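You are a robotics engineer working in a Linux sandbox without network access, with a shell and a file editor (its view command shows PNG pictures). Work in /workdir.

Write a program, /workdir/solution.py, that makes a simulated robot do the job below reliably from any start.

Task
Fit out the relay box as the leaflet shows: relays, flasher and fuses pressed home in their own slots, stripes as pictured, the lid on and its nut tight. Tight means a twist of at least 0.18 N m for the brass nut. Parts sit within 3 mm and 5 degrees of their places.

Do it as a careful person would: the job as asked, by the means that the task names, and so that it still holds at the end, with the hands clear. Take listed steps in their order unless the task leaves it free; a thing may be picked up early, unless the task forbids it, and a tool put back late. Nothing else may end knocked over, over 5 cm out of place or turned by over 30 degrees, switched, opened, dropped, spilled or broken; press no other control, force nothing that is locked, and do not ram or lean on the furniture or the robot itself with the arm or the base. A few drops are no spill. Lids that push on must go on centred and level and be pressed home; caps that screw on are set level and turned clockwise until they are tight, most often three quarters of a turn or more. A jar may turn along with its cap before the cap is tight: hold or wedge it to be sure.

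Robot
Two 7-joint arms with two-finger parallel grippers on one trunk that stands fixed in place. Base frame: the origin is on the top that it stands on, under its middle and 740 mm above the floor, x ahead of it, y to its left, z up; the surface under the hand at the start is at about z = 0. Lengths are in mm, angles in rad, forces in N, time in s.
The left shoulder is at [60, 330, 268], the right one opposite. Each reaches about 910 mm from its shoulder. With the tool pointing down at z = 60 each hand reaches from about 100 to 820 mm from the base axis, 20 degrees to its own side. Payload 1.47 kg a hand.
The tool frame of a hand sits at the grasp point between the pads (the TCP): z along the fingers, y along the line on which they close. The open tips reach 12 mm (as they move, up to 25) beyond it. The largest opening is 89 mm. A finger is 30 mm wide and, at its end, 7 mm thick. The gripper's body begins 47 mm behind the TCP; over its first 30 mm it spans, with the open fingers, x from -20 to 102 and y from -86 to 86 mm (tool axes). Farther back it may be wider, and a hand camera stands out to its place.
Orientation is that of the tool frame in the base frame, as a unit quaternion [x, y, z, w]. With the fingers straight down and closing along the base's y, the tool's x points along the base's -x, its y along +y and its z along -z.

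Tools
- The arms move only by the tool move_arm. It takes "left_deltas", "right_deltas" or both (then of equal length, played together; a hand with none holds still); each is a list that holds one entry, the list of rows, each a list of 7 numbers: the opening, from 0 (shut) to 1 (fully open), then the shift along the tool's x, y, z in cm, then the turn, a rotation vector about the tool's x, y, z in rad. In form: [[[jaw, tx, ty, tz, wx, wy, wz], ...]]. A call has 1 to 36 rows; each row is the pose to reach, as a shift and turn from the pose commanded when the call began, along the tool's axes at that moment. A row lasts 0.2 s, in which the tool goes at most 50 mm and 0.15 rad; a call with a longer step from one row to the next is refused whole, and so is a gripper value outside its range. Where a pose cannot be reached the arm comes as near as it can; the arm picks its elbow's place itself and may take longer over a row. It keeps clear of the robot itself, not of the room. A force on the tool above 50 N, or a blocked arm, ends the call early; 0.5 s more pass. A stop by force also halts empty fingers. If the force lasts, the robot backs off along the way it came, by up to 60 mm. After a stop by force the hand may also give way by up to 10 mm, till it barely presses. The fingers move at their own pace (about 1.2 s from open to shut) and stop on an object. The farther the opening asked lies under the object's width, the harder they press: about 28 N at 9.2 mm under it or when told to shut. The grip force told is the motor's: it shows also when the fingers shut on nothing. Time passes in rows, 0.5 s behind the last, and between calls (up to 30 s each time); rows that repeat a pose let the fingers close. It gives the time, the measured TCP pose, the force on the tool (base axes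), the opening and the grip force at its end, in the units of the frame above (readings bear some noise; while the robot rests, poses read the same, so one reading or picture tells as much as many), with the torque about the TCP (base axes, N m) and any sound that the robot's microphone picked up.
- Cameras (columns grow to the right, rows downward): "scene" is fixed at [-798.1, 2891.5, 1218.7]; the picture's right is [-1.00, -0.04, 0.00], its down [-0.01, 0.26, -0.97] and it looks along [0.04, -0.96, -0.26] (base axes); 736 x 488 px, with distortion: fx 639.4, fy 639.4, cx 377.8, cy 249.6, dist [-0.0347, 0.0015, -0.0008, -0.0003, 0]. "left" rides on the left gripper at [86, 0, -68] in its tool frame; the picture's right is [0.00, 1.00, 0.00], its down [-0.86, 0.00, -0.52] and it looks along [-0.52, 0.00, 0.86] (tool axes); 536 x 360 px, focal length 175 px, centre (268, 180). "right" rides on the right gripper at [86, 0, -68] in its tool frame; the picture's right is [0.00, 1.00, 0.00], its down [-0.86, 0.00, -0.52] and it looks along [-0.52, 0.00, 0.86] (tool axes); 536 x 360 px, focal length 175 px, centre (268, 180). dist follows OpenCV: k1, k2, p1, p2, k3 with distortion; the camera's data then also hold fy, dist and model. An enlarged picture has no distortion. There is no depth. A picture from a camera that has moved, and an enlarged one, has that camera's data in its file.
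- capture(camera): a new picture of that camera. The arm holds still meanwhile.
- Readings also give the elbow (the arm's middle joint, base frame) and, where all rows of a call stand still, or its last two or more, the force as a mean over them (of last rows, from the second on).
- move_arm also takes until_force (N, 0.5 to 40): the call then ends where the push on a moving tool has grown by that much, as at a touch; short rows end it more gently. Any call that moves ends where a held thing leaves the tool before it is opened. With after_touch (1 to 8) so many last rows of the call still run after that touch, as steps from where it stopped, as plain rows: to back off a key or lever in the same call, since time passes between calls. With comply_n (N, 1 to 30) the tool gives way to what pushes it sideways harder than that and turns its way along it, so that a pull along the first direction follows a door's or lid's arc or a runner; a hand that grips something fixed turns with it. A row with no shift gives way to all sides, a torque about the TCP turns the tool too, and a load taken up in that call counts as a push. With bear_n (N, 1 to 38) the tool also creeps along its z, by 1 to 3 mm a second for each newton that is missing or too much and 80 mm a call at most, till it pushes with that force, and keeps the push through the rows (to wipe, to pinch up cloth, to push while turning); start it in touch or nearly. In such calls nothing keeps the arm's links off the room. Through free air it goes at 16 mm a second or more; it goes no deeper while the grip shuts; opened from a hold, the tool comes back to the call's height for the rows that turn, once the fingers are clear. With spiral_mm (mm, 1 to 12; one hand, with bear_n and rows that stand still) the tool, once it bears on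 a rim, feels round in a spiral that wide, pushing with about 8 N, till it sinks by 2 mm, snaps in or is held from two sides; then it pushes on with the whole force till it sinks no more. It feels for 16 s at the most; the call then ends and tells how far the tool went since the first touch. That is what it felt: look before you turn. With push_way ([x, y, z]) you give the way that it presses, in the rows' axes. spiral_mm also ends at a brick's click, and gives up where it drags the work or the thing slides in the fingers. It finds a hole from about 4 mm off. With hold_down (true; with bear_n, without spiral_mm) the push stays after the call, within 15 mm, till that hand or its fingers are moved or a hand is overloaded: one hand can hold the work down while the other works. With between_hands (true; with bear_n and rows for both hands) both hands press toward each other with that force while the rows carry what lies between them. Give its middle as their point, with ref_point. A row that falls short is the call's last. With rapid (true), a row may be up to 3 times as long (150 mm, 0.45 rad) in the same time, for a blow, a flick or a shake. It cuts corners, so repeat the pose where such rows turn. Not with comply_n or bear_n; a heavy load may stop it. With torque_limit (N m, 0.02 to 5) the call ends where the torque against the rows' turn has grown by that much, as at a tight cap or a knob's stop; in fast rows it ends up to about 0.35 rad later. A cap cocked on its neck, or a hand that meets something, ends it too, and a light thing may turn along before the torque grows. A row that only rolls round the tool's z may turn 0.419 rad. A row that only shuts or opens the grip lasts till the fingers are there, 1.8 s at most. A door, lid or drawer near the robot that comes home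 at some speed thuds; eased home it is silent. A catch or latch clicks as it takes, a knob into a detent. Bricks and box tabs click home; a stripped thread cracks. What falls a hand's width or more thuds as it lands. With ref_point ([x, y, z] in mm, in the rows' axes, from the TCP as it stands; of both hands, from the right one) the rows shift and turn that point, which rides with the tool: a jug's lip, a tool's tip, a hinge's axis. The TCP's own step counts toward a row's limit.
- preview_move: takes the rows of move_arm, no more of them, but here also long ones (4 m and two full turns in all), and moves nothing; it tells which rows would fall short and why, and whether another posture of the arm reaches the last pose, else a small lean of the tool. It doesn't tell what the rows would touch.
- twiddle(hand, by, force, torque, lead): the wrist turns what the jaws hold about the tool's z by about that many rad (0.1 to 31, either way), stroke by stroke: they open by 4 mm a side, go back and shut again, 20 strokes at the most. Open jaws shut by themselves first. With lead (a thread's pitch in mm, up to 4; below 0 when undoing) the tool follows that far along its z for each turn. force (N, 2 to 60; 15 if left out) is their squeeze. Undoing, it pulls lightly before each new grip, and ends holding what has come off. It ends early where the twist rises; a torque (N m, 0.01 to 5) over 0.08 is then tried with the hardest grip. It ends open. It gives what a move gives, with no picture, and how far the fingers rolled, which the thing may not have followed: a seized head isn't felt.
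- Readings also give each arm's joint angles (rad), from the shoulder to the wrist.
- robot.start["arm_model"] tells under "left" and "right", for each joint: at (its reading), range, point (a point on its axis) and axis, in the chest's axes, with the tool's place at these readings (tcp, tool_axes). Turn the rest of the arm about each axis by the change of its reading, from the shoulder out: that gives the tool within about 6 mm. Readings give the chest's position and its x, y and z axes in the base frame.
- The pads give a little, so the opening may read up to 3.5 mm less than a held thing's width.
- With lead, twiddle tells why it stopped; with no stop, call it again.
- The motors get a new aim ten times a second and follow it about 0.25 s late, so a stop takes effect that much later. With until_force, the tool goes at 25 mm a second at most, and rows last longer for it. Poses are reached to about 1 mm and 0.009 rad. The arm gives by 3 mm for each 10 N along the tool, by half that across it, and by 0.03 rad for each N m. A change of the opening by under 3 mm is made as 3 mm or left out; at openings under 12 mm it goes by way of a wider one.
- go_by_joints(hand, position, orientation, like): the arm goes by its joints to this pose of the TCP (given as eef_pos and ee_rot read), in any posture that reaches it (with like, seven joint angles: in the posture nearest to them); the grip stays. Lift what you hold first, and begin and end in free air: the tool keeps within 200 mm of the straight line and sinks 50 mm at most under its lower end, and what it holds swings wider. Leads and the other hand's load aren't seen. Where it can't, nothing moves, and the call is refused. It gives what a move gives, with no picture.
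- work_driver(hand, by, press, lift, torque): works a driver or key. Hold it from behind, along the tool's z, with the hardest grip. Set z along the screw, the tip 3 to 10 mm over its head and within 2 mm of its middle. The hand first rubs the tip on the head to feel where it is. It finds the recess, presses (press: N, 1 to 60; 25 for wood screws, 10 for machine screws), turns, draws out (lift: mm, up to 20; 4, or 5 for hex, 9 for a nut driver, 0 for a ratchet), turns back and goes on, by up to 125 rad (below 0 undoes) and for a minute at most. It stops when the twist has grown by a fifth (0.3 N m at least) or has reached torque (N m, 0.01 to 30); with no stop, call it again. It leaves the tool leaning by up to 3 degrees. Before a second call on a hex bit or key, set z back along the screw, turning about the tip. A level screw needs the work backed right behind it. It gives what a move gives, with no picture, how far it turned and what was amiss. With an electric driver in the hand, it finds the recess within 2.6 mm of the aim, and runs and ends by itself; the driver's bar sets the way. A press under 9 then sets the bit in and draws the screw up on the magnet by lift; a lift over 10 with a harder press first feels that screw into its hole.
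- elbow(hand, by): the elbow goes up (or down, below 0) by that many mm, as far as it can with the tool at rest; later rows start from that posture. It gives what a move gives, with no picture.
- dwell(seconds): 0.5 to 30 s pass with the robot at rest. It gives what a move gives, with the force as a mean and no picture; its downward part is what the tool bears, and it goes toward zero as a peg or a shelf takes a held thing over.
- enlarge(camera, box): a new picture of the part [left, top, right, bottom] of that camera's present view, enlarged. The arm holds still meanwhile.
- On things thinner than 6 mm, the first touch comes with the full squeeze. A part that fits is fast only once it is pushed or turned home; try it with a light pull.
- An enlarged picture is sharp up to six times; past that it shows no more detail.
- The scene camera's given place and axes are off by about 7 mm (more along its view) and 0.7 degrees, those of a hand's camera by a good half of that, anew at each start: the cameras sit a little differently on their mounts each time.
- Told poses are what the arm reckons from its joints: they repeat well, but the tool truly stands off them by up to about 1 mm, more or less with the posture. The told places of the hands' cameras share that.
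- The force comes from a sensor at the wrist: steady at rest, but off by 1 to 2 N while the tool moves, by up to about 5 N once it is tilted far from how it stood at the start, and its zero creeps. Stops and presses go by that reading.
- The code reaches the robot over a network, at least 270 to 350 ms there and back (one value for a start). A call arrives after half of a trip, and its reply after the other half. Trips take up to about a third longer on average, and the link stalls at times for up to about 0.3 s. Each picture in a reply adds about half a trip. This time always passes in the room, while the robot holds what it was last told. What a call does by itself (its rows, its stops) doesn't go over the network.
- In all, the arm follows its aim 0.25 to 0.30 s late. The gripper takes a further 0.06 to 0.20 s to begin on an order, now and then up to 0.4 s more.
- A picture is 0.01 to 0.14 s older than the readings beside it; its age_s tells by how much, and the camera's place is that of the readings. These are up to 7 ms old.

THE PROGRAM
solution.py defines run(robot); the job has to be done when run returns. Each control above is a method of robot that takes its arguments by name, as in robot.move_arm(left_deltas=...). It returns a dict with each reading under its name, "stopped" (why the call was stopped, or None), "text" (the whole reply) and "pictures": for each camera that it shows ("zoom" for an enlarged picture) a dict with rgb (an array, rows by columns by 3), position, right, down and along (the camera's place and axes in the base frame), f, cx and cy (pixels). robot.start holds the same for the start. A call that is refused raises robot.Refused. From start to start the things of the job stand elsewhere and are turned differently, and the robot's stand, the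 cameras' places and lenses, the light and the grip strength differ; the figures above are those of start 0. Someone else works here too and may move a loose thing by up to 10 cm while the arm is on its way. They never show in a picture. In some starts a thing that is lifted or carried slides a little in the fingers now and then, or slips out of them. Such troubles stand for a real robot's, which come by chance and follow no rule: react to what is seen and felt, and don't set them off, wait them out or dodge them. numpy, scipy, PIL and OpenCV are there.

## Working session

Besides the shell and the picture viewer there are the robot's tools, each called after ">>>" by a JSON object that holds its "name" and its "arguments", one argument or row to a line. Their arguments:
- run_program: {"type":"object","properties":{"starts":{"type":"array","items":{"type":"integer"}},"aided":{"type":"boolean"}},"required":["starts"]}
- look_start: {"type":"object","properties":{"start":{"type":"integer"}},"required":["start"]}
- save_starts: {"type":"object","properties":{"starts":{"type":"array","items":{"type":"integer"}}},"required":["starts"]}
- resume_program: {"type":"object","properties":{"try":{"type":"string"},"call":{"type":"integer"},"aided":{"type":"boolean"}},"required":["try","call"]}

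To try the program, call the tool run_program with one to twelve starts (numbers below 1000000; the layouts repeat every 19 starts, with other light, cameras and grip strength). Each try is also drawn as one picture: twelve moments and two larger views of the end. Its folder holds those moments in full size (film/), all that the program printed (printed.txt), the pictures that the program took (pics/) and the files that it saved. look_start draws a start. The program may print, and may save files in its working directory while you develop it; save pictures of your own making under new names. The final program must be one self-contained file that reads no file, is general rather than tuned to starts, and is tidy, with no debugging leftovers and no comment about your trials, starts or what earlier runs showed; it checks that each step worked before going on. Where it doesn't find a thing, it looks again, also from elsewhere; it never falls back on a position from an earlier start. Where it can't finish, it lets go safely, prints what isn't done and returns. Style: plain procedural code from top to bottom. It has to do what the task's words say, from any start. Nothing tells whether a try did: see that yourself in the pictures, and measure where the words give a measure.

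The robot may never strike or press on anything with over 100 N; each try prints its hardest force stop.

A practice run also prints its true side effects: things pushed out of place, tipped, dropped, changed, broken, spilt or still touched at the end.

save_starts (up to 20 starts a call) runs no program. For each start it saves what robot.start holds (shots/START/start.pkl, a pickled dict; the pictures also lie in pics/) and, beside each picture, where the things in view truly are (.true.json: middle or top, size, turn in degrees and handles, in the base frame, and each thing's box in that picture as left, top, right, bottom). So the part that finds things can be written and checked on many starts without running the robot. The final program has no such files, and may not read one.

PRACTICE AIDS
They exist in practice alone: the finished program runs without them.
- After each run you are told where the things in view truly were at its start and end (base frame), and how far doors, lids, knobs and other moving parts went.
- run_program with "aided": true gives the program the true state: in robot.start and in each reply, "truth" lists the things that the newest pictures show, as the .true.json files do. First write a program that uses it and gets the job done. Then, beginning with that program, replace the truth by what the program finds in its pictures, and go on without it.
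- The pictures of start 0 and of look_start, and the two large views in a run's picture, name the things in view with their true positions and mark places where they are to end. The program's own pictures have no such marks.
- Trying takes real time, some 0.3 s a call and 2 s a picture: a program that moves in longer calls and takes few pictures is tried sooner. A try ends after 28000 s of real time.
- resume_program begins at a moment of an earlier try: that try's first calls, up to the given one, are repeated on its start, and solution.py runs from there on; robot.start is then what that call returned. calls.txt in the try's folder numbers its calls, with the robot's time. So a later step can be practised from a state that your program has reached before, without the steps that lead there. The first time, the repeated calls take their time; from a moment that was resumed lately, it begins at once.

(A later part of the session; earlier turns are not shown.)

```bash
cd /workdir && cat dev/p1_head.py dev/p5_move.py
```

```text
"""Fits out the relay box: relays, flasher, fuses, lid and nut, in the leaflet's order.

Lengths are in mm.  Poses are 4 x 4 matrices in the base frame.  Each hand camera is first
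calibrated on the box's deck; parts are then measured by fitting their edges in the pictures.
"""
import cv2
import numpy as np
from numpy.linalg import inv, norm
from scipy.optimize import least_squares
from scipy.spatial.transform import Rotation

HANDS = ("left", "right")
S = {}


class Trouble(Exception):
    """A step did not work out."""


# ---------------------------------------------------------------- poses

def pose(R=np.eye(3), p=(0, 0, 0)):
    T = np.eye(4)
    T[:3, :3], T[:3, 3] = R, p
    return T


def shift(x=0.0, y=0.0, z=0.0):
    return pose(p=(x, y, z))


def spin(w):
    return cv2.Rodrigues(np.array(w, float))[0]


def turn(axis, degrees):
    return pose(spin(np.eye(3)["xyz".index(axis)] * np.radians(degrees)))


def rotvec(T):
    return Rotation.from_matrix(T[:3, :3]).as_rotvec()


def small(v):
    """The pose of a shift and a rotation vector."""
    return pose(spin(v[3:6]), v[:3])


def apply(T, points):
    return np.asarray(points, float) @ T[:3, :3].T + T[:3, 3]


def unit(v):
    return v / np.maximum(norm(v, axis=-1, keepdims=True), 1e-9)


def wrapped(degrees):
    return (degrees + 180) % 360 - 180


def grid(*axes):
    return np.array(np.meshgrid(*axes, indexing="ij"), float).reshape(len(axes), -1).T


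def span(reach, step):
    return np.arange(-(reach // step), reach // step + 1) * step


def heading(T):
    return np.degrees(np.arctan2(T[1, 0], T[0, 0]))


def lean(T):
    """How far a tool leans from pointing straight down (degrees)."""
    return np.degrees(np.arccos(np.clip(-T[2, 2], -1, 1)))


def down(p, yaw=0.0, pitch=0.0):
    """Tool pointing down at p; at yaw 0 its camera is on the robot's side."""
    return shift(*p) @ turn("z", yaw) @ turn("y", 180 + pitch)



# ---------------------------------------------------------------- room to move

FULL_OPENING = 88.9
PALM = [block((-36, 36), (-52, 52), (-150, -46)), block((72, 112), (-13, 13), (-102, -65)),
        block((36, 72), (-13, 13), (-125, -80)), block((-58, -30), (-18, 18), (-125, -80)),
        block((-60, 60), (-60, 60), (-330, -150))]


def tip_depth(opening):
    """How far the finger tips reach beyond the TCP."""
    return np.sqrt(54.7 ** 2 - (opening / 2 - 9.45) ** 2) - 30


def gripper(opening):
    """The hand's blocks in its tool frame; the fingers thicken in steps toward the palm."""
    steps = ((15, 7, 0), (10, 13.5, 9.5), (14, 26, 41), (14, 38, 48), (14, 50, 55))
    return [block((-half, half), (side * opening / 2, side * (opening / 2 + thick)),
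                  (-47, tip_depth(opening) - back))
            for half, thick, back in steps for side in (-1, 1)] + PALM


def clearance(blocks, poses, around):
    """For each pose, the blocks' least gap to those around, or a bit less; below 0 they overlap."""
    if not around:
        return np.full(len(poses), 99.0)
    if len(poses) > 100:
        return np.concatenate([clearance(blocks, poses[k:k + 100], around)
                               for k in range(0, len(poses), 100)])
    (A, a), (B, b) = stacked(blocks), stacked(around)
    A, a = (np.array(poses)[:, None] @ A).reshape(-1, 4, 4), np.tile(a, (len(poses), 1))
    centres = (A[None, :, :3, 3] - B[:, None, :3, 3]) @ B[:, :3, :3]
    gaps = norm((np.abs(centres) - b[:, None]).clip(0), axis=2).T - norm(a, axis=1)[:, None]
    i, j = np.nonzero(gaps < 16)
    R = B[j, :3, :3].swapaxes(1, 2) @ A[i, :3, :3]
    t = (B[j, None, :3, 3] - A[i, None, :3, 3]) @ A[i, :3, :3]
    own = np.broadcast_to(np.eye(3), R.shape)
    crossed = np.cross(own[:, :, None], R[:, None]).reshape(-1, 9, 3)
    axes = unit(np.concatenate([own, R, crossed + (1e-5, 0, 0)], axis=1))
    apart = (np.abs(axes @ t.swapaxes(1, 2)) - np.abs(axes) @ a[i, :, None]
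             - np.abs(axes @ R.swapaxes(1, 2)) @ b[j, :, None])
    gaps[i, j] = apart.max(axis=(1, 2), initial=-99)
    return gaps.reshape(len(poses), -1).min(1)


def hand_blocks(hand, opening=None):
    """The blocks of a hand and of what it holds, in its tool frame."""
    held = S["held"][hand]
    if held:
        return gripper(held["width"]) + placed(inv(held["grip"]), held["shape"]["blocks"])
    return gripper(S["opening"][hand] if opening is None else opening)


def robot_blocks(hand):
    """What the hand must keep clear of on the robot itself."""
    return PEDESTALS + placed(tcp(other(hand)), hand_blocks(other(hand)))


def blocks_of(parts):
    return [each for part in parts for each in placed(part["T"], part["shape"]["blocks"])]


def firm_things():
    return (fixtures() + placed(S["box"], CLUTTER) + placed(S["leaflet"], LEAFLET["blocks"])
            + blocks_of(S["fitted"]))


def loose_things(but=None):
    return blocks_of(part for part in S["loose"] if part is not but)


def obstacles(but=None):
    """The blocks of everything on the table, beginning with the table and the board."""
    return firm_things() + loose_things(but)


def wrist_roll(hand, T):
    """Roughly how far the wrist is rolled from the middle of its range (degrees)."""
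    x, y = T[:2, 3] - S["arms"][hand]["point"][0][:2]
    return wrapped(heading(T) - np.degrees(np.arctan2(y, x)))


def wrist_end(hand, path):
    """Roughly how far from its middle the last joint is at the end of a path (degrees)."""
    rolls = [wrist_roll(hand, T) for T in (S["aim"][hand], *path)]
    return abs(np.degrees(S["reading"][hand + "_joint angles"][6])
               + wrapped(np.diff(rolls)).sum() * S["arms"][hand]["axis"][6][2])


def effort(hand, *poses):
    """A cost for rolling the wrist from pose to pose, and for coming near the arm's limits."""
    rolls = np.array([wrist_roll(hand, T) for T in (S["aim"][hand], *poses)])
    wrists = np.array([apply(T, (0, 0, -269)) for T in poses]) - S["reading"]["chest position"]
    # A wrist that is lower than the shoulders has to rise past them.
    stretch, apart = (norm((wrists - S["arms"][each]["point"][0]).clip((-999, -999, 0)), axis=1)
                      for each in (hand, other(hand)))
    return (np.abs(np.diff(rolls)).sum() / 600 + (np.abs(rolls[1:]) - 140).clip(0).sum() / 60
            + (np.abs(stretch - 460) - 250).clip(0).sum() / 8 + (250 - apart).clip(0).sum() / 30
            + (190 - norm(wrists[:, :2], axis=1)).clip(0).sum() / 50)


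# ---------------------------------------------------------------- moving

POSTURE = [-0.35, -0.55, -0.15, 2.2, -0.1, 1.5, 0.0]
DETOURS = [(0, 0), (140, 0), (190, 0), (240, 0), (140, 90), (240, 90), (290, 0), (190, 200),
           (330, 130)]


def call(control, **arguments):
    try:
        reply = getattr(S["robot"], control)(**arguments)
    except S["robot"].Refused as refusal:
        raise Trouble("the robot refused a call (%s)" % refusal)
    S["snaps"] += "snap" in reply["text"].partition("heard:")[2]
    if "left_eef_pos" in reply:
        S["reading"] = reply
    return reply


def tcp(hand):
    reading = S["reading"]
    return pose(Rotation.from_quat(reading[hand + "_ee_rot"]).as_matrix(),
                reading[hand + "_eef_pos"])


def jaw_gap(hand):
    return S["reading"][hand + "_grip_width"]


def force(hand):
    return np.array(S["reading"][hand + "_force"])


def side_of(hand):
    return 1 - 2 * HANDS.index(hand)


def other(hand):
    return HANDS[1 - HANDS.index(hand)]


def line(A, B, laps=0, step=45, bow=0):
    """Poses from A to B; laps adds full rolls about the tool's z, and bow a swerve ahead."""
    z = A[:3, :3].T @ B[:3, 2]
    swing = unit(np.cross((0, 0, 1), z)) * np.arccos(np.clip(z[2], -1, 1))
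    roll = rotvec(spin(-swing) @ A[:3, :3].T @ B[:3, :3])[2] + 2 * np.pi * laps
    way = (B - A)[:3, 3]
    count = int(max((norm(way) + 4 * bow) / step, (norm(swing) + abs(roll)) / 0.145)) + 1
    return [pose(A[:3, :3] @ spin(swing * t) @ spin((0, 0, roll * t)),
                 A[:3, 3] + way * t + (4 * bow * t * (1 - t), 0, 0))
            for t in np.arange(1, count + 1) / count]


def rows_for(hand, path):
    """The rows for a path; their turns run on past half a turn without a jump."""
    jaw, rows, w = min(1, S["opening"][hand] / FULL_OPENING), [], np.zeros(3)
    for T in path:
        D = inv(S["aim"][hand]) @ T
        axis = unit(rotvec(D))
        w = rotvec(D) + axis * 2 * np.pi * round(axis @ (w - rotvec(D)) / (2 * np.pi))
        rows.append([float(v) for v in (jaw, *D[:3, 3] / 10, *w)])
    return {hand + "_deltas": [rows]}


def play(hand, path, opening=None, **options):
    """Takes the tool through the poses; tells whether it went unhindered."""
    if opening is not None and not S["held"][hand]:
        S["opening"][hand] = opening
    for k in range(0, len(path), 21):
        piece = path[k:k + 21]
        reply = call("move_arm", **rows_for(hand, piece), **options)
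        stopped = reply["stopped"] or "out of reach" in reply["text"]
        miss = inv(piece[-1]) @ tcp(hand)
        miss = np.r_[miss[:3, 3], rotvec(miss)]
        close = not stopped and norm(miss[:3]) < 1.3 and norm(miss[3:]) < 0.012
        S["aim"][hand] = piece[-1] @ small(0.3 * miss) if close else tcp(hand)
        check_hold(hand)
        if stopped:
            return False
    return True


def leave(part, T):
    """Notes about where a part has been left; it is the first of its kind to be sought."""
    S["loose"].append(dict(part, T=T, merit=2, views=[]))


def check_hold(hand):
    held = S["held"][hand]
    if held and jaw_gap(hand) < held["width"] - 6:
        S["held"][hand], T = None, tcp(hand) @ inv(held["grip"])
        lowest = corners(placed(T, held["shape"]["blocks"]))[:, 2].min()
        leave(held, shift(z=floor_under(middle(held["shape"], T)) - lowest) @ T)
        raise Trouble("the %s slipped out of the fingers" % held["kind"])


def move(hand, T, opening=None, step=45, **options):
    return play(hand, line(S["aim"][hand], T, step=step), opening, **options)


def advance(hand, distance, opening=None, step=45, **options):
    """Moves the tool along its own axis."""
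    return move(hand, S["aim"][hand] @ shift(z=distance), opening, step, **options)


def set_jaws(hand, opening):
    play(hand, [S["aim"][hand]], opening)
    return jaw_gap(hand)


def shortfall(hand, path):
    """Why the arm could not follow the path, if it could not."""
    reply = call("preview_move", **rows_for(hand, path[::-1 - len(path) // 34][::-1]))
    return None if "every row is in reach" in reply else reply["text"]


def route(hand, T, opening=None, then=()):
    """A free way to T, if there is one and the hand can go on from there through then; else None.

    It rises straight up, crosses above all loose things, if need be in a bow away from the
    trunk, and comes straight down.
    """
    A, blocks, robot = S["aim"][hand], hand_blocks(hand, opening), robot_blocks(hand)
    onward = [P for ends in zip([T, *then], then) for P in line(*ends)]
    room = min(8, clearance(blocks, [A], robot)[0] - 1)
    if (clearance(blocks, [T], obstacles())[0] < 1
            or clearance(blocks, [T] + onward, robot).min() <= room):
        return None
    around = obstacles() + [UNSEEN]
    ends = {laps: wrist_end(hand, line(A, T, laps)) for laps in (0, 1, -1)}
    for laps in sorted((laps for laps in ends if ends[laps] < 260), key=ends.get):
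        faults = []
        for height, bow in DETOURS:
            up, over = (shift(z=max(0, height - P[2, 3])) @ P for P in (A, T))
            rise = line(A, up) + [up] if up[2, 3] > A[2, 3] else []
            fall = [over] + line(over, T) if over[2, 3] > T[2, 3] else []
            path = rise + line(up, over, laps, bow=bow) + fall
            crossing = [up] + line(up, over, laps, 20, bow)
            if (clearance(blocks, crossing, around).min() > 15
                    and clearance(blocks, path + crossing, robot).min() > room):
                faults.append(shortfall(hand, path + onward))
                if not faults[-1]:
                    return path
                if len(faults) == 5 or "7 at its end" in faults[-1]:
                    break
    return None


def way_out(T, back):
    """The poses by which a hand leaves T: back along its own axis, and then up."""
    out = T @ shift(z=-back)
    return [out, shift(z=max(30, 145 - out[2, 3])) @ out]


def follow(hand, path, opening=None):
    """Takes the hand along a path; where that ends among the things, it feels its way down."""
    low = clearance(hand_blocks(hand, opening), path, [UNSEEN]) < 15
    swift = len(path) - int(np.cumprod(low[::-1]).sum())
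    free = play(hand, path[:swift], opening)
    for rest in (path[swift:], path[-1:]):
        free = free and play(hand, rest, opening, until_force=8)
        if free and norm((tcp(hand) - path[-1])[:3, 3]) < 4:
            return
    raise Trouble("the %s hand did not get where it was sent" % hand)


def travel(hand, goals, opening=None, then=()):
    """Goes to the first of the poses to which there is a way; tells whether there was one."""
    for T in goals:
        path = route(hand, T, opening, then)
        if path:
            follow(hand, path, opening)
            return True
    return False


def work_free(hand):
    """Makes a short move toward an easier pose, higher and more upright, if the arm can."""
    A, blocks, around = S["aim"][hand], hand_blocks(hand), obstacles()
    righting = unit(np.cross(A[:3, 2], (0, 0, -1))) * np.radians(min(25, lean(A)))
    goals = [shift(*step) @ about(A[:3, 3], pose(spin(righting * share))) @ A for share in (0, 1)
             for step in grid((-35, 0, 60), span(45, 45), (0, 45)) if share or step.any()]
    around += robot_blocks(hand)
    room = min(8, clearance(blocks, [A], around)[0] - 1)
    for T in sorted(goals, key=lambda T: effort(hand, T) + lean(T) / 40 - min(T[2, 3], 300) / 60):
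        path = line(A, T, step=12)
        if clearance(blocks, path, around).min() > room and not shortfall(hand, path):
            return play(hand, path, until_force=8)
    return False


def park(hand):
    """Takes the hand up and out to its own side, from where its camera watches the box.

    The arm's posture drifts as it works, so here it is set back to one with the elbow up.
    """
    side = side_of(hand)
    T = down((320, 520 * side, 340), 210 * side)
    for _ in range(7):
        if norm((T - tcp(hand))[:3, 3]) < 5 or travel(hand, [T], 15) or not work_free(hand):
            break
    drift = norm(np.subtract(S["reading"][hand + "_joint angles"], POSTURE))
    if drift > 0.5 and corners(placed(tcp(hand), hand_blocks(hand)))[:, 2].min() > 160:
        call("go_by_joints", hand=hand, position=T[:3, 3].tolist(), like=POSTURE,
             orientation=Rotation.from_matrix(T[:3, :3]).as_quat().tolist())
        S["aim"][hand] = tcp(hand)
        check_hold(hand)
    if norm((T - tcp(hand))[:3, 3]) > 15:
        raise Trouble("the %s hand has no way out" % hand)
```

```bash
cd /workdir && cat dev/p2_models.py && cat dev/debug.py
```

```text
# ---------------------------------------------------------------- shapes
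# An edge sample is a row: point, direction, the normals of its two faces, the way to its
# brighter side (if known), its weight, whether it lies on a smoothly curved face, and the
# radius to which it is rounded.  A block is a pair of a pose and half sizes.

def edge(a, b, n1, n2, brighter=(0, 0, 0), weight=1.0, smooth=0, radius=0.0):
    a, b = np.array(a, float), np.array(b, float)
    length = norm(b - a)
    count = int(np.clip(round(length / 2.5), 1, 16))
    used = max(0.3, 1 - (1.6 + radius) / length)
    centre = (a + b) / 2 - radius * np.add(n1, n2)
    return [[*(centre + (b - a) * used * ((k + 0.5) / count - 0.5)), *unit(b - a),
             *n1, *n2, *brighter, weight, smooth, radius] for k in range(count)]


def sides(polygon):
    """Ends and outward normal of each side of an anticlockwise polygon."""
    points = np.c_[polygon, np.zeros(len(polygon))]
    return [(a, b, unit(np.cross(b - a, (0, 0, 1))))
            for a, b in zip(points, np.roll(points, -1, 0))]


def cuboid(length, width, height, radius):
    up, rows, walls = np.array([0.0, 0, 1]), [], sides(oblong(0, 0, length, width))
    for (a, b, n), (_, _, before) in zip(walls, walls[-1:] + walls):
        rows += edge(a, b, n, -up, radius=radius)
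        rows += edge(a + height * up, b + height * up, n, up, radius=radius)
        rows += edge(a, a + height * up, n, before, radius=radius)
    return rows


def lathe(profile, count=30):
    """A round body from its profile: radius and height, from the bottom outward and up."""
    points = np.insert(np.array(profile, float), 1, 0, axis=1)
    normals = unit(np.cross((0, 1, 0), np.diff(points, axis=0)))
    step, rows = turn("z", 360 / count), []
    for corner, below, above in zip(points[1:], normals, normals[1:]):
        rows += edge(corner - (0, 0.5, 0), corner + (0, 0.5, 0), below, above,
                     weight=corner[0] / 13)
    for a, b, n in zip(points, points[1:], normals):
        if b[2] - a[2] > 2.5:
            beside = [apply(turn("z", side * 180 / count), n) for side in (-1, 1)]
            rows += edge(a, b, *beside, smooth=1)
    return [row for k in range(count) for row in moved(np.linalg.matrix_power(step, k), rows)]


def mark(polygon, z, shade, weight=1.0, face=1):
    """A flat mark; shade is 1 if it is brighter than its ground, -1 if darker, 0 if either."""
    up = np.array([0.0, 0, 1])
    return [row for a, b, n in sides(polygon)
            for row in edge(a + z * up, b + z * up, face * up, face * up, -shade * n, weight)]


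def oblong(x, y, length, width):
    return np.array([(-1, -1), (1, -1), (1, 1), (-1, 1)]) * (length / 2, width / 2) + (x, y)


def circle(radius, count=32):
    angles = np.arange(count) * 2 * np.pi / count
    return radius * np.c_[np.cos(angles), np.sin(angles)]


def moved(T, rows):
    rows = np.array(rows, float)
    rows[:, :15] = (rows[:, :15].reshape(-1, 3) @ T[:3, :3].T).reshape(-1, 15)
    rows[:, :3] += T[:3, 3]
    return list(rows)


def block(x, y, z):
    """A block from its ranges along the three axes."""
    ranges = np.sort(np.array([x, y, z], float), axis=1)
    return shift(*ranges.mean(1)), (ranges[:, 1] - ranges[:, 0]) / 2


def placed(T, blocks):
    return [(T @ B, half) for B, half in blocks]


# The box's frame: origin on the deck at the stud, x toward the relays.
DECK_HEIGHT, STUD_LENGTH, BOARD_HEIGHT = 58.0, 68.0, 12.0
RELAY_SEATS = [shift(29, 46 * (1.5 - k)) for k in range(4)]
FUSE_SEATS = [shift(-22, 29 * (2.5 - k)) for k in range(6)]
LID_SEAT, NUT_SEAT = shift(z=43), shift(z=53)
RELAY_PINS = [(8.5, 0, 1), (0, 8.5, 0), (0, -8.5, 0), (-8.5, 0, 0)]
FLASHER_PINS = [(8, 0, 1), (-3, 8, 0), (-3, -8, 0)]


def deck_shape():
    marks = []
    for seat in FUSE_SEATS:
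        x, y = seat[:2, 3]
        marks += [(oblong(x, y, 27.1, 3.9), -1), (oblong(x - 25, y, 11.2, 24.2), 1)]
    for seat, pins in zip(RELAY_SEATS, [RELAY_PINS] * 3 + [FLASHER_PINS]):
        x, y = seat[:2, 3]
        marks.append((oblong(x + 19, y, 4.2, 22.2), 1) if pins is RELAY_PINS
                     else (oblong(x + 19, y, 4.2, 12), -1))
        marks += [(oblong(x + dx, y + dy, *((3.9, 9.1) if across else (9.1, 3.9))), -1)
                  for dx, dy, across in pins]
    rows = mark(oblong(0, 0, 108, 188), 0, 1, 0.5)
    drawing = np.zeros((4 * 106, 4 * 182), "f4")
    for polygon, shade in marks:
        rows += mark(polygon, 0, shade, 1 if shade > 0 else 0.6)
        pixels = (polygon[:, ::-1] + (91, 53)) * 4
        cv2.fillConvexPoly(drawing, pixels.round().astype(int), 0.4 if shade > 0 else -1)
    return {"edges": np.array(rows), "solid": [block((-3, 3), (-3, 3), (0, STUD_LENGTH))],
            "drawing": drawing}


def blade(width, length):
    """A flat blade that hangs from the origin, in the x-z plane."""
    w = width / 2
    polygon = [(-w, 0), (-w, 1.8 - length), (1.5 - w, -length), (w - 1.5, -length),
               (w, 1.8 - length), (w, 0)]
    rows = [row for a, b, _ in sides(polygon)[:-1]
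            for row in edge(a, b, (0, 0, 1), (0, 0, -1))]
    return moved(turn("x", 90), rows)


def round_solid(radius, low, high):
    B, half = block((-0.92 * radius, 0.92 * radius), (-0.38 * radius, 0.38 * radius), (low, high))
    return [(turn("z", angle) @ B, half) for angle in (0, 45, 90, 135)]


def make_pinch(T, width, cover, along_x=0.0, along_z=0.0, cost=0.0):
    """A way to grip: across the y of T, with the pads reaching cover mm all round a spot."""
    spots = grid(np.linspace(-along_x, along_x, 5), [0], np.linspace(-along_z, along_z, 9))
    return {"T": T, "width": width, "cover": cover, "spots": spots, "cost": cost}


def round_pinches(z, width, cover, along_z):
    return [make_pinch(shift(z=z) @ turn("z", angle), width, cover, 0, along_z)
            for angle in range(0, 180, 30)]


# A part's frame has its origin in the middle of the face that it is seated on, and the box's
# axes once it is home.  Its rests are the ways in which it can lie, each with the turn about
# the vertical after which it looks the same; its twins are the turns that leave it unchanged.
# To be fitted it is held from above, as deep as one of its "bites", at one of its "holds".
# Where it has to be set down for a better grip, it is left in one of its "layings".
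UPRIGHT, INVERTED, LYING = np.eye(4), turn("x", 180), turn("x", 90)


def fuse_shape():
    rows = cuboid(29.2, 8.7, 21.6, 0.8)
    for x in (-8.1, 8.1):
        rows += moved(shift(x), blade(8.2, 12.7))
    body = block((-14.6, 14.6), (-4.45, 4.45), (0, 21.6))
    return {"edges": np.array(rows), "half": (14.6, 4.45), "height": 21.6, "pins": 12.7,
            "solid": [body], "blocks": [body, block((-12.2, 12.2), (-0.5, 0.5), (-12.7, 0))],
            "rests": [(UPRIGHT, 180), (INVERTED, 180), (turn("y", 90), 360)]
            + [(turn("x", tilt), 360) for tilt in (55, 90, 125)]
            + [(turn("y", roll) @ LYING, 360) for roll in (-30, 30)],
            "twins": (0, 180), "holds": (0, 180), "bites": (11, 8.5), "round": False,
            "pinches": [make_pinch(shift(z=10.8), 8.7, 4, 10, 6.5),
                        make_pinch(shift(z=10.8) @ turn("z", 90), 29.2, 3.3, 0.8, 7.3),
                        make_pinch(shift(z=4.45) @ LYING, 34.3, 2.8),
                        make_pinch(shift(z=-6.5) @ turn("z", 90), 24.4, 2.8, 0, 1.5, cost=1.3)],
            "layings": [LYING, turn("x", -90)]}


def plug_shape(rows, half, height, pins, solid, step):
    for x, y, across in pins:
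        rows += moved(shift(x, y) @ turn("z", 90 * across), blade(6.3, 11.3))
    centre = shift(z=height / 2)
    pinches = (round_pinches(height / 2, 2 * half, 5, 11) if step < 90 else
               [make_pinch(centre @ turn("z", angle), 2 * half, 5, 8, 8) for angle in (0, 90)])
    lying = [LYING @ turn("z", roll) for roll in range(0, 360, step)]
    return {"edges": np.array(rows), "half": (half, half), "height": height, "pins": 11.0,
            "solid": solid, "blocks": solid + [block((-11.7, 9), (-9, 9), (-11, 0))],
            "rests": [(rest, 360) for rest in (UPRIGHT, INVERTED, *lying)],
            "twins": (0,), "holds": range(0, 360, step), "bites": (12, 9.5), "round": step < 90,
            "pinches": pinches, "layings": lying}


def relay_shape():
    rows = cuboid(27.8, 27.8, 26.1, 1.3) + mark(oblong(10, 0, 4.3, 22.2), 26.1, 1, 2)
    return plug_shape(rows, 14, 26, RELAY_PINS, [block((-14, 14), (-14, 14), (0, 26))], 90)


def flasher_shape():
    rows = lathe([(0, 0), (14.85, 0), (14.7, 29.8), (13, 32), (0, 32)])
    rows += mark(oblong(8, 0, 4, 12), 32, -1, 3)
    return plug_shape(rows, 14.8, 32, FLASHER_PINS, round_solid(14.8, 0, 32), 45)


def nut_shape():
    rows = lathe([(0, 0), (7.2, 0), (7.2, 5), (13.3, 5), (13.3, 14.2), (12.9, 15), (0, 15)])
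    rows += mark(circle(3.9, 16), 15, 0) + mark(circle(3.9, 16), 0, 0, face=-1)
    solid = round_solid(13.3, 5, 15) + round_solid(7.2, 0, 5)
    return {"edges": np.array(rows), "half": (13.3, 13.3), "height": 15.0, "pins": 0.0,
            "solid": solid, "blocks": solid,
            "rests": [(UPRIGHT, 1), (INVERTED, 1)]
            + [(turn("x", tilt), 360) for tilt in (30, 60, 90, 120, 150)],
            "twins": range(0, 360, 30), "holds": range(0, 360, 30), "bites": (12.5, 10, 7.5),
            "pinches": round_pinches(10, 26.6, 3, 2) + round_pinches(2, 14.4, 1.5, 0.5)
            + [make_pinch(shift(z=7.5) @ LYING, 15, 4, 3, 3, cost=2)],
            "round": True, "layings": [UPRIGHT]}


def lid_shape():
    """The lid is told by its handle; the clear cover hangs 52 mm below that."""
    rows = moved(shift(z=-4), cuboid(40, 79.4, 14, 2.5)) + mark(circle(3.9, 16), 10, 0, 2)
    handle = block((-20, 20), (-40, 40), (0, 10))
    return {"edges": np.array(rows), "half": (20, 40), "height": 10.0, "pins": 52.0,
            "solid": [handle], "blocks": [handle, block((-59, 59), (-99, 99), (-52, 0))],
            "rests": [(UPRIGHT, 180)] + [(turn(axis, tilt), 360) for axis in "xy"
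                                         for tilt in (25, 45)],
            "twins": (0, 180), "holds": (90, 270), "bites": (8.5, 6), "round": False,
            "pinches": [], "layings": [UPRIGHT]}


def leaflet_shape():
    """The leaflet's leaning face, from the middle of its foot."""
    face = turn("y", -70)
    return {"edges": np.array(moved(face, mark(oblong(141, 0, 282, 420), 0, 0))), "solid": [],
            "blocks": placed(face, [block((0, 282), (-210, 210), (-60, 0))])}


DECK, FUSE, RELAY, FLASHER = deck_shape(), fuse_shape(), relay_shape(), flasher_shape()
NUT, LID, LEAFLET = nut_shape(), lid_shape(), leaflet_shape()

# What the box stands on and is made of, in its own frame.
BOARD = block((-170, 100), (-370, 370), (-58, -46))
RACKS = [block((-135, -85), (130, 350), (-46, -28)), block((-10, 40), (132, 350), (-46, -28))]
HOUSING = [block((-67, 67), (-115, 115), (-46, -32)), block((-59, 59), (-99, 99), (-32, -6)),
           block((-8, 8), (-115, 115), (-32, -14)), block((-54, 54), (-94, 94), (-6, 0))]
# Where the bench's other things stand, off the ends of the board.
CLUTTER = [*placed(shift(-45, 475) @ turn("z", -84), [block((-57, 57), (-27, 27), (-58, 0))]),
           *placed(shift(-145, 470) @ turn("z", -102), [block((-48, 48), (-21, 21), (-58, -9))]),
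           block((-200, 135), (-560, -409), (-58, 2))]
TABLE = block((-2000, 2000), (-2000, 2000), (-100, 0))
UNSEEN = block((-2000, 2000), (-2000, 2000), (0, 70))
PEDESTALS = [*placed(shift(60, 330), round_solid(65, 0, 270)),
             *placed(shift(60, -330), round_solid(65, 0, 270)),
             *round_solid(45, 0, 50), block((-90, 15), (-15, 15), (0, 900))]

# Each kind of part: its shape and its paint, as hue, hue tolerance, least and most
# saturation, and least and most brightness (the deck's is 1).
KINDS = {"black relay": (RELAY, (0, 999, -1, 0.6, -1, 0.42)),
         "purple relay": (RELAY, (321, 20, 0.2, 2, 0.3, 2)),
         "flasher": (FLASHER, (0, 999, -1, 0.13, 0.9, 2)),
         "green fuse": (FUSE, (130, 12, 0.33, 2, 0.45, 2)),
         "orange fuse": (FUSE, (21, 8, 0.3, 2, 0.6, 2)),
         "yellow fuse": (FUSE, (54, 9, 0.25, 2, 0.6, 2)),
         "blue fuse": (FUSE, (222, 14, 0.42, 2, 0.62, 2)),
         "red fuse": (FUSE, (-2, 11, 0.3, 2, 0.55, 2)),
         "lid": (LID, (0, 999, -1, 0.1, 0.25, 0.62)),
         "nut": (NUT, (41, 6.5, 0.55, 2, 0.25, 2))}
# How brass looks where it mirrors the light, pale yellow or white, and how much each counts.
GLARES = [((56, 15, 0.17, 0.62, 1.1, 9), 0.75), ((0, 999, -1, 0.47, 1.25, 9), 0.55)]

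# The leaflet's steps, with the seats counted from its left.
PLUGS = [*zip(["black relay", "black relay", "purple relay", "flasher"], RELAY_SEATS),
         *zip(["green fuse", "orange fuse", "yellow fuse", "blue fuse", "yellow fuse", "red fuse"],
              FUSE_SEATS)]

NUT_TORQUE = 0.27


# ======== development hooks
import pickle, time, traceback
np.set_printoptions(precision=2, suppress=True, linewidth=200)
LOG = []
def note(*a):
    with open('notes.txt', 'a') as f: print('[%.0f #%d]' % (S['reading']['time_s'], S.get('n', 0)), *a, file=f)
def brief(T):
    return '%s %s' % (np.round(T[:3, 3], 1), np.round(Rotation.from_matrix(T[:3, :3]).as_rotvec(degrees=True), 1))
def toolstr(T):
    return '%s l%.0f c%.0f' % (np.round(T[:3, 3], 1), lean(T), np.degrees(np.arctan2(-T[1, 0], -T[0, 0])))
def slim(part):
    return part and {k: v for k, v in part.items() if k not in ('views', 'shape')}
def state():
    d = {k: S.get(k) for k in ('mount_error', 'white', 'box', 'boxes', 'leaflet', 'missed', 'aim', 'opening')}
    d.update(hints=[slim(p) for p in S['hints']], loose=[slim(p) for p in S['loose']], fitted=[slim(p) for p in S['fitted']], held={h: slim(p) for h, p in S['held'].items()},
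             reading={k: v for k, v in S['reading'].items() if k not in ('pictures', 'truth', 'arm_model')})
    return pickle.dumps(d)
_call = call
def call(control, **a):
    S['n'] = S.get('n', 0) + 1
    r = _call(control, **a)
    if r.get('truth'): S['truth_now'] = r['truth']
    extra = [l for l in r['text'].split('\n') if l and not l.startswith(('left_', 'right_', 'chest', 'time_s', 'left joints', 'right joints', 'head pan'))]
    opts = {k: v for k, v in a.items() if not k.endswith('deltas')}
    hand = a.get('hand') or a.get('camera') or ('left' if 'left_deltas' in a else 'right')
    if control in ('enlarge', 'capture'):
        p = dict(r['pictures']['zoom' if control == 'enlarge' else hand])
        p.update(name=[f.name for f in traceback.extract_stack() if f.name[0] != '<'][-3], hand=hand, tcp={h: tcp(h) for h in HANDS}, width={h: jaw_gap(h) for h in HANDS}, truth=r.get('truth'), n=S['n'], state=state())
        with open('log.pkl', 'ab') as f: pickle.dump(p, f)
        LOG.append(0); note('pic', len(LOG) - 1, hand[0], p['name'])
    elif control == 'preview_move':
        if 'every row is in reach' not in r:
            row = a[hand + '_deltas'][0]; note('preview', hand[0], len(row), toolstr(S['aim'][hand] @ small(np.r_[np.array(row[-1][1:4]) * 10, row[-1][4:]])), *extra)
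    else:
        note(control if control != 'move_arm' else 'mv%d' % len(a[hand + '_deltas'][0]), hand[0], toolstr(tcp(hand)), 'F', r[hand + '_force'], 'w', jaw_gap(hand), 'g', r[hand + '_gripper_force'], 'q', *np.round(r[hand + '_joint angles'], 1), opts or '', *extra)
    return r
def hook(name, before=None, after=None):
    inner = globals()[name]
    def wrapper(*a, **k):
        t = time.process_time(); kept = before(*a, **k) if before else None
        try: r = inner(*a, **k)
        except Trouble as e:
            if not getattr(e, 'noted', 0): e.noted = 1; note('*TROUBLE in', name, e)
            raise
        if after: after(r, kept, time.process_time() - t, *a, **k)
        return r
    wrapper.__code__ = wrapper.__code__.replace(co_name='<hook>')
    globals()[name] = wrapper
def partstr(p): return '%s %s z%s m%.2f' % (p['kind'], np.round(place_of(p)), np.round(p['T'][:3, 2], 2), p['merit'])
hook('persist', lambda name, step, *a: note('*STEP', name))
hook('locate', None, lambda r, k, t, *a: note('locate', partstr(r), '%.1fs' % t))
hook('examine', None, lambda r, k, t, kind, p: note('*examine', kind, np.round(p), '->', r and partstr(r), '%.1fs' % t))
hook('survey', None, lambda r, k, t, h, st, kinds: note('*survey', h, st, '%.1fs' % t, '\n    ' + '\n    '.join(partstr(p) for p in S['loose'] if p['kind'] in kinds), '\n    hints', [(p['kind'], *np.round(place_of(p)).astype(int).tolist()) for p in S['hints'] if p['kind'] in kinds]))
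hook('calibrate', None, lambda r, k, t, h, *a: note('*calibrate', h, brief(r), brief(S['mount_error'][h])))
hook('find_leaflet', None, lambda r, *a: note('*leaflet', brief(r[0]), r[1]))
hook('find_box', None, lambda r, *a: note('*box', brief(r)))
hook('pick_up', None, lambda r, k, t, part, seat: note('*no way', part['kind'], '%.0fs' % t) if not r else note('*picked', part['kind'], r['hand'][0], r['then'], 'cost %.1f w%.0f gap%.1f' % (r['cost'], r['width'], r['gap']), toolstr(part['T'] @ r['grip'])))
def truemid(h):
    c = middle(S['held'][h]['shape'], held_pose(h)); T = held_pose(h); c = apply(T, (0, 0, (S['held'][h]['shape']['height'] - S['held'][h]['shape']['pins']) / 2))
    return [np.round(tcp(h)[:3, :3].T @ (t['centre'] - c), 1) for t in S.get('truth_now', []) if norm(t['centre'] - c) < 16][:1]
hook('press', None, lambda r, k, t, h, lim: S['held'][h] and note('pressed', lim, 'height %.1f' % ((r @ inv(S['held'][h]['grip']))[2, 3] - 58)))
hook('measure_grip', lambda h: S['held'][h]['grip'].copy(), lambda r, G, t, h: note('grip', 'err', *truemid(h), 'mid', apply(inv(S['held'][h]['grip']), middle(S['held'][h]['shape'], np.eye(4))) - apply(inv(G), middle(S['held'][h]['shape'], np.eye(4))), 'rot', np.degrees(rotvec(inv(S['held'][h]['grip']) @ G)), 'score', np.round(S.get('scores', [])[-4:], 2)))
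hook('deck_in', None, lambda r, k, t, v, h: note('deck', v['hand'][0], None if r is None else brief(inv(S['boxes'][v['hand']]) @ r), '%.2f' % S['scores'][-1]))
hook('refine', None, lambda r, *a, **k: S.setdefault('scores', []).append(r[1]))
hook('hover', None, lambda r, k, t, h, seat, height: note('hover', brief(inv(S['boxes'][h] @ seat) @ r), 'deck %.2f' % S['scores'][-1]))
hook('work_free', None, lambda r, k, t, h: note('*work_free', h, r, toolstr(tcp(h))))
hook('nudge', None, lambda r, k, t, part: note('*nudge', partstr(part), r, partstr(S['loose'][-1]), '%.0fs' % t))
hook('feel_top', None, lambda r, *a: note('*top %.1f' % r, 'snaps', S['snaps']))
hook('insert', None, lambda r, *a: note('*inserted', 'snaps', S['snaps']))
for _n in ('travel', 'fit_plug', 'fit_lid', 'fit_nut', 'recover', 'hand_over', 'set_down', 'park'): hook(_n)
_run = run
def run(robot):
    try:
        _run(robot)
    except Exception:
        note('*CRASH', traceback.format_exc()); print(traceback.format_exc()[-500:])
    finally:
        import resource; note('*END', resource.getrusage(0).ru_maxrss // 1000, 'MB', 'cpu %.0f' % time.process_time())
```

```bash
cd /workdir && cat dev/p6_look.py dev/p7_plan.py
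```

```text
# ---------------------------------------------------------------- looking

# Where a hand surveys its own half of the table from: place beside the box, yaw and pitch.
STATIONS = [((55, 230, 370), 25, 17), ((-40, 290, 300), 90, 15), ((-110, 170, 300), 170, 15),
            ((20, 120, 260), 45, 25)]


def screens():
    """The blocks of the hands and of the fitted parts, which may hide things from a camera."""
    blocks = [each for hand in HANDS for each in placed(tcp(hand), gripper(jaw_gap(hand))[:-4])]
    for part in S["fitted"]:
        blocks += placed(part["T"], part["shape"]["solid"])
    return blocks


def look(hand, point, half):
    """An enlarged picture that shows at least half mm to each side of the point."""
    lens = S["lens"][hand]
    M = inv(tcp(hand) @ lens["mount"] @ S["mount_error"][hand])
    whole = np.array(lens["rgb"].shape[1::-1])
    size = whole * np.clip(lens["f"] * half / apply(M, point)[2] / whole[1], 1 / 12, 1 / 2)
    centre = np.clip(project(lens, M, point), size, whole - size)
    box = [int(round(v)) for v in (*centre - size, *centre + size)]
    view = make_view(call("enlarge", camera=hand, box=box)["pictures"]["zoom"], hand)
    return dict(view, hide=screens() + (fixtures() if hand in S["boxes"] else []))


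def find_box():
    """Seeks the deck, turned any way, in front of the robot."""
    centre = shift(330, 0, DECK_HEIGHT)
    for x, half in ((380, 190), (380, 320), (300, 320)):
        for hand in HANDS:
            move(hand, down((x, 270 * side_of(hand), 380), 25 * side_of(hand), 15))
        for hand in HANDS:
            view = look(hand, centre[:3, 3], half)
            T, score = max((match_deck(view, centre @ turn("z", yaw), half, 2.0)
                            for yaw in range(0, 360, 4)), key=lambda match: match[1])
            if score > 0.35:
                return T
    raise Trouble("the box is not in sight")


def calibrate_camera(hand):
    side, centre, views = side_of(hand), S["box"][:3, 3], []
    park(other(hand))
    for place, yaw, pitch in (((20, 0, 150), 0, 0), ((0, 40 * side, 190), 80, 0),
                              ((-50, 0, 170), 160, 10), ((40, 170 * side, 310), 45, 15)):
        if travel(hand, [down(centre + place, side * (yaw + more), pitch) for more in (0, 25)]):
            views.append(look(hand, centre, 95))
    S["box"] = S["boxes"][hand] = calibrate(hand, views, S["box"])


def begin(robot):
    """Finds the box and the leaflet, calibrates the cameras and surveys the table."""
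    S.update(robot=robot, reading=robot.start, arms=robot.start["arm_model"], aim={}, opening={},
             lens={}, white={}, boxes={}, mount_error={}, held={}, loose=[], hints=[], fitted=[],
             missed=[], used=[], searches=0, snaps=0)
    for hand in HANDS:
        lens = make_view(robot.start["pictures"][hand], hand)
        S["lens"][hand] = dict(lens, mount=inv(tcp(hand)) @ lens["told"])
        S["aim"][hand], S["opening"][hand] = tcp(hand), jaw_gap(hand)
        S["mount_error"][hand], S["held"][hand] = np.eye(4), None
    S["box"] = find_box()
    # Until the leaflet is measured, all room behind the board counts as taken by it.
    S["leaflet"] = S["box"] @ shift(110, 0, -DECK_HEIGHT)
    wide = [look(hand, S["box"][:3, 3], 999) for hand in HANDS]
    for hand in HANDS[::-1]:
        persist("calibrating", calibrate_camera, hand)
    leaflet, score = find_leaflet(wide)
    if score > 0.3:
        S["leaflet"] = leaflet
    for hand in HANDS:
        persist("surveying", survey, hand, STATIONS[0], KINDS)
    # The lid is the one loose thing that is big enough to be in the hands' way.
    persist("looking for the lid", find, "lid")


def survey(hand, station, kinds):
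    """Notes the parts that show on the hand's half of the table, and hints of others."""
    (x, y, z), yaw, pitch = station
    side, centre = side_of(hand), S["box"][:3, 3] * (1, 1, 0)
    park(other(hand))
    goals = [down(centre + (x, side * y, z), side * (yaw + more), pitch) for more in (0, 30)]
    if not travel(hand, goals, FULL_OPENING):
        return
    tiles = [(x, y, 125) for x in (-135, 35) for y in (95, 305)]
    if station is not STATIONS[0]:
        tiles += [(170, 260, 170), (-230, 120, 170)]
    views = (look(hand, centre + (x, side * y, BOARD_HEIGHT), half) for x, y, half in tiles)
    seen = [part for view in views for kind in kinds
            for part in sightings(view, kind, station is not STATIONS[0])]
    for part in sorted(seen, key=lambda part: -part["merit"]):
        if part["merit"] > 0.6 and not parts_near(place_of(part), 14):
            S["loose"].append(part)
        elif all(each["kind"] != part["kind"] or norm(place_of(each) - place_of(part)) > 30
                 for each in S["loose"] + S["fitted"] + S["hints"]):
            doubt(part)


def close_views(point, half):
    """Two views of a point, from above and aslant; if need be the hand leans off the trunk."""
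    pairs = [(cost + tilt / 20, about(point, turn("y", tilt)) @ down(point, yaw)
              @ shift(-75, 0, -80 - half), aside)
             for cost, aside in ((0, shift(85)), (0.4, shift(10, 85)), (0.4, shift(10, -85)))
             for yaw in range(0, 360, 30) for tilt in (0, 30)]
    for hand in hands_for(point):
        park(other(hand))
        pairs.sort(key=lambda pair: pair[0] + effort(hand, pair[1], pair[1] @ pair[2]))
        for _, first, aside in pairs[:50]:
            second = first @ aside
            room = clearance(gripper(60), line(first, second), obstacles() + [UNSEEN])
            path = room.min() > 10 and route(hand, first, 60, then=[second])
            if path:
                follow(hand, path, 60)
                view = look(hand, point, half)
                follow(hand, line(first, second))
                return [view, look(hand, point, half)]
    return None


def hands_for(point):
    return HANDS if point[1] > S["box"][1, 3] - 40 else HANDS[::-1]


def examine(kind, point):
    """Measures a part of this kind near the point, if there is one, and what lies beside it."""
    half = 58 + max(KINDS[kind][0]["half"])
    views = close_views(point, half)
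    stale = [part for part in S["loose"] if norm((place_of(part) - point)[:2]) < 55
             and (part["kind"] == kind or views and part["shape"] is not LID)]
    forget(*stale)
    if not views:
        return None
    likely = {part["kind"] for part in stale} | {"nut"} | {name for name in KINDS if "fuse" in name}
    fits = []
    for name in [kind] + [name for name in KINDS if name in likely - {kind}]:
        tried = [place_of(part) for part in fits if part["merit"] > 0.8]
        for pair in (views, views[::-1]):
            places = sorted(patches(pair[0], name), key=lambda place: norm(place - point))
            for place in places[:4] + [point] * (name == kind):
                if (norm((place - point)[:2]) < 1.2 * half and not parts_near(place, 14)
                        and all(norm(place - before) > 14 for before in tried)):
                    tried.append(place)
                    fits.append(locate(pair, name, place))
    found = []
    for part in sorted(fits, key=lambda part: -part["merit"]):
        least = 0.6 if part["kind"] != kind else 0.5 if kind == "nut" else 0.55
        if part["merit"] > least and not parts_near(place_of(part), 12):
            S["loose"].append(part)
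            found += [part] * (part["kind"] == kind)
    return min(found, key=lambda part: norm(place_of(part) - point), default=None)


def find(kind):
    """A loose part of this kind, freshly measured; the table is searched again if need be."""
    while True:
        leads = [part for part in S["loose"] + S["hints"] if part["kind"] == kind]
        if leads:
            lead = max(leads, key=lambda part: part["merit"])
            part = examine(kind, place_of(lead))
            forget(lead)
            if part and norm((place_of(part) - place_of(lead))[:2]) > 25:
                part = examine(kind, place_of(part))
            if part:
                weed(but=part)
                return part
        elif S["searches"] < 2 * len(STATIONS):
            S["searches"] += 1
            for hand in HANDS:
                survey(hand, STATIONS[S["searches"] % len(STATIONS)], [kind])
        else:
            raise Trouble("the %s is nowhere to be seen" % kind)


# ---------------------------------------------------------------- choosing grips
# A grip is the tool's pose in the part's frame.  Choices are weighed by costs.

GAPS = (1.5, 2.5, 4.5)


def tightness(room):
    return 5 * np.exp(-np.maximum(room, -5) / 1.2)


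def hold_at(shape, yaw, bite, opening):
    return shift(z=shape["height"] - bite + tip_depth(opening)) @ down((0, 0, 0), yaw)


def holds(shape):
    """The grips in which a part can be fitted: cost, grip and width."""
    for bite in shape["bites"]:
        for yaw in shape["holds"]:
            across = 2 * shape["half"][(yaw // 90 + 1) % 2]
            yield 0.2 * (shape["bites"][0] - bite), hold_at(shape, yaw, bite, across), across


def taking(hold, across):
    """The room that a hand needs to take a part from the other in this hold."""
    return placed(hold, gripper(across + 15) + gripper(across)[:4])


def seatings(hand, part, grip, across, seat):
    """The turns of its seat into which a part so held can go, each after its cost."""
    seats = [seat @ turn("z", twin) for twin in part["shape"]["twins"]]
    tools = [S["box"] @ T @ grip for T in seats]
    room = clearance(gripper(across + 5), tools, obstacles(but=part))
    return sorted(((0.3 * tightness(gap) + effort(hand, tool), T)
                   for gap, tool, T in zip(room, tools, seats)), key=lambda way: way[0])


def laid(shape, grip, rest):
    """The part at rest on z = 0, or tipped a little if that spares the tool a steep lean."""
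    tool = rest @ grip
    tip = np.radians(np.clip(lean(tool) - 42, 0, 27))
    T = pose(spin(unit(np.cross(tool[:3, 2], (0, 0, -1))) * tip)) @ rest
    return shift(z=-corners(placed(T, shape["blocks"]))[:, 2].min()) @ T


def cramping(points):
    """A cost for the arm's refusal to take its tool close to the pedestals or the mast."""
    inside = np.maximum(112 - off_pedestals(points), 80 - norm(points[..., :2], axis=-1))
    return inside.clip(0) / 2


def pick_costs(part, grips, blocks):
    """Fingers may come nearer to what the part lies on than to what stands beside it.

    Grips that have failed before are tried again only late.
    """
    tools = part["T"] @ grips
    points, raised, firm = tools[:, :3, 3], shift(z=2.3) @ tools, firm_things()
    floor, racks, rest = firm[:2], firm[2:4], firm[4:]
    costs = (sum(tightness(clearance(blocks, raised, each)) for each in (floor, racks, rest))
             + 0.6 * tightness(clearance(blocks, raised, loose_things(but=part)))
             + tightness(clearance(blocks, grips, part["shape"]["blocks"]))
             + (lean(tools[0]) / 40) ** 2 + cramping(points))
    for missed in S["missed"]:
        alike = (norm(points - missed[:3, 3], axis=1) < 10) & (
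            np.abs(tools[:, :3, 1] @ missed[:3, 1]) > 0.9)
        costs += alike * np.where(tools[:, :3, 2] @ missed[:3, 2] > 0.98, 2.5, 0.5)
    return costs


def onward_costs(shape, grips, across):
    """The costs of passing a part so held to the other hand, and of setting it down.

    If it cannot be laid in a better way, it can still be taken to a better place.
    """
    fingers = gripper(across)[:-4]
    passing = np.min([1 + cost + tightness(clearance(fingers, grips, taking(hold, wide)))
                      for cost, hold, wide in holds(shape) if hold[1, 0] < 0.01], axis=0)
    laying = np.full(len(grips), 7.0)
    for rest in shape["layings"]:
        tools = laid(shape, grips[0], rest) @ grips
        if lean(tools[0]) < 53:
            room = clearance(fingers, shift(z=2.3) @ tools, [TABLE])
            laying = np.minimum(laying, 2.5 + tightness(room) + (lean(tools[0]) / 80) ** 2)
    return passing, laying


def other_grips(part):
    """The best grip for each pinch and slant: cost, grip, width, gap and what follows it."""
    for pinch in part["shape"]["pinches"]:
        for slant in range(0, 360, 15):
            D, across = pinch["T"] @ turn("y", slant), pinch["width"]
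            if lean(part["T"] @ D) > 48:
                continue
            x, _, z = (pinch["spots"] @ turn("y", slant)[:3, :3]).T
            places = grid(span(24, 2), z.min() + pinch["cover"] + np.arange(0, 9, 0.75))
            spare = np.minimum(15 - np.abs(x - places[:, :1]), places[:, 1:] - z).max(1)
            spare -= pinch["cover"] - 1e-6
            grips = np.array([D @ shift(u, 0, depth - tip_depth(across)) for u, depth in places])
            pads = gripper(across + 3)[:2]
            keep = ((spare >= 0) & (clearance(pads, part["T"] @ grips, fixtures()[:2]) > -2)
                    & (clearance(pads, grips, part["shape"]["blocks"]) > 0.9))
            if not keep.any():
                continue
            grips, spare = grips[keep], spare[keep]
            picking = np.array([pick_costs(part, grips, gripper(across + 2 * gap)[:-4])
                                for gap in GAPS])
            keep = picking.min(0) < 12
            if not keep.any():
                continue
            grips, spare, picking = grips[keep], spare[keep], picking[:, keep]
            onward = np.array(onward_costs(part["shape"], grips, across))
            costs = picking.min(0) + onward.min(0) + 0.6 * np.exp(-spare / 2) + pinch["cost"]
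            k = costs.argmin()
            for flip in (0, 180):
                yield (costs[k] - picking[:, k].min(), grips[k] @ turn("z", flip), across,
                       GAPS[picking[:, k].argmin()], ("pass", "lay")[onward[:, k].argmin()])


def weighed(part, seat, grips):
    """Plans to pick the part up in these grips, with either hand, the best first."""
    plans = []
    for cost, grip, across, gap, then in grips:
        tool = part["T"] @ grip
        cost += pick_costs(part, grip[None], gripper(across + 2 * gap))[0]
        for rank, hand in enumerate(hands_for(tool[:3, 3])):
            total = cost + 1.2 * rank + effort(hand, tool)
            if then == "fit":
                total += seatings(hand, part, grip, across, seat)[0][0]
            plans.append({"cost": total, "hand": hand, "grip": grip, "width": across, "gap": gap,
                          "then": then})
    return sorted(plans, key=lambda plan: plan["cost"])


def pick_plans(part, seat):
    """Plans to pick a part up; those in which it can be fitted at once come first, if good."""
    direct = weighed(part, seat, [(cost, grip, across, gap, "fit")
                                  for cost, grip, across in holds(part["shape"]) for gap in GAPS
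                                  if lean(part["T"] @ grip) < 58])
    yield from (plan for plan in direct[:8] if plan["cost"] < 2.5)
    yield from sorted(direct + weighed(part, seat, other_grips(part)),
                      key=lambda plan: plan["cost"])[:60]


def easiest(part, seat):
    """The part or, if it is hemmed in, a neighbour better moved away first; and its pick's cost."""
    def costed(part):
        return part, next(pick_plans(part, seat), {"cost": 99})["cost"]

    choices = [costed(part)]
    if choices[0][1] > 6.5:
        choices += [costed(each) for each in S["loose"]
                    if each is not part and norm(place_of(each) - place_of(part)) < 55]
    return min(choices, key=lambda choice: choice[1] + 2.5 * (choice[0] is not part))


def nudges(part):
    """Ways to push a part into the open with shut fingers: cost, first pose, and the shift."""
    centre, fingers = place_of(part), gripper(0)
    body, around = blocks_of([part]), obstacles(but=part)
    floors = sorted({floor_under(centre + (dx, dy, 0)) for dx, dy in grid((-15, 15), (-15, 15))})
    for way, distance in grid(range(0, 360, 15), (25, 50)):
        ahead = turn("z", way)[:3, 0]
        steps = np.array([shift(*ahead * step) for step in np.arange(0, distance + 5, 5)])
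        if clearance(body, shift(z=2.5) @ steps[1:], around).min() < -1:
            continue
        end = centre + ahead * distance
        gain = (min(20, clearance(body, steps[-1:], around[2:])[0]) / 8
                + (min(200, off_pedestals(end)) + min(130, norm(end[:2]))) / 15)
        for tilt, yaw, floor in grid((-25, 0, 25), range(0, 360, 90), floors):
            tool = turn("z", way) @ turn("y", tilt) @ down((0, 0, 0), yaw)
            height = floor + 3.2 - corners(placed(tool, fingers))[:, 2].min()
            tools = [shift(*ahead * step) @ shift(*centre[:2], height) @ tool
                     for step in np.arange(-130, 0, 1.5)]
            gaps = clearance(fingers, tools, body)
            first = tools[np.argmax(gaps < 3.5) - 1]
            room = clearance(fingers, shift(z=2.3) @ steps @ first, around).min()
            if room > 1 and gaps.min() < -1.5:
                yield (tightness(room) + abs(tilt) / 50 + floor / 10 + cramping(first[:3, 3])
                       - gain, first, steps[-1])


def meetings(giver, grip, hold):
    """Poses for a part to change hands in, with each tool leaning in from its own side."""
    half = np.arccos(np.clip(grip[:3, 2] @ hold[:3, 2], -1, 1)) / 2
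    across = np.sin(half) * side_of(giver)
    R = Rotation.align_vectors([(0, -across, -np.cos(half)), (0, across, -np.cos(half)), (0, 0, 1)],
                               [grip[:3, 2], hold[:3, 2], grip[:3, 0]], [1, 1, 0.01])[0]
    x, y = max(S["box"][0, 3] - 110, 215), S["box"][1, 3]
    for cost, place in ((0, (x, y, 150)), (0.6, (x + 50, y, 210)), (1.2, (x + 100, y, 240))):
        for yaw in span(40, 20):
            yield cost + abs(yaw) / 100, shift(*place) @ turn("z", yaw) @ pose(R.as_matrix())
```

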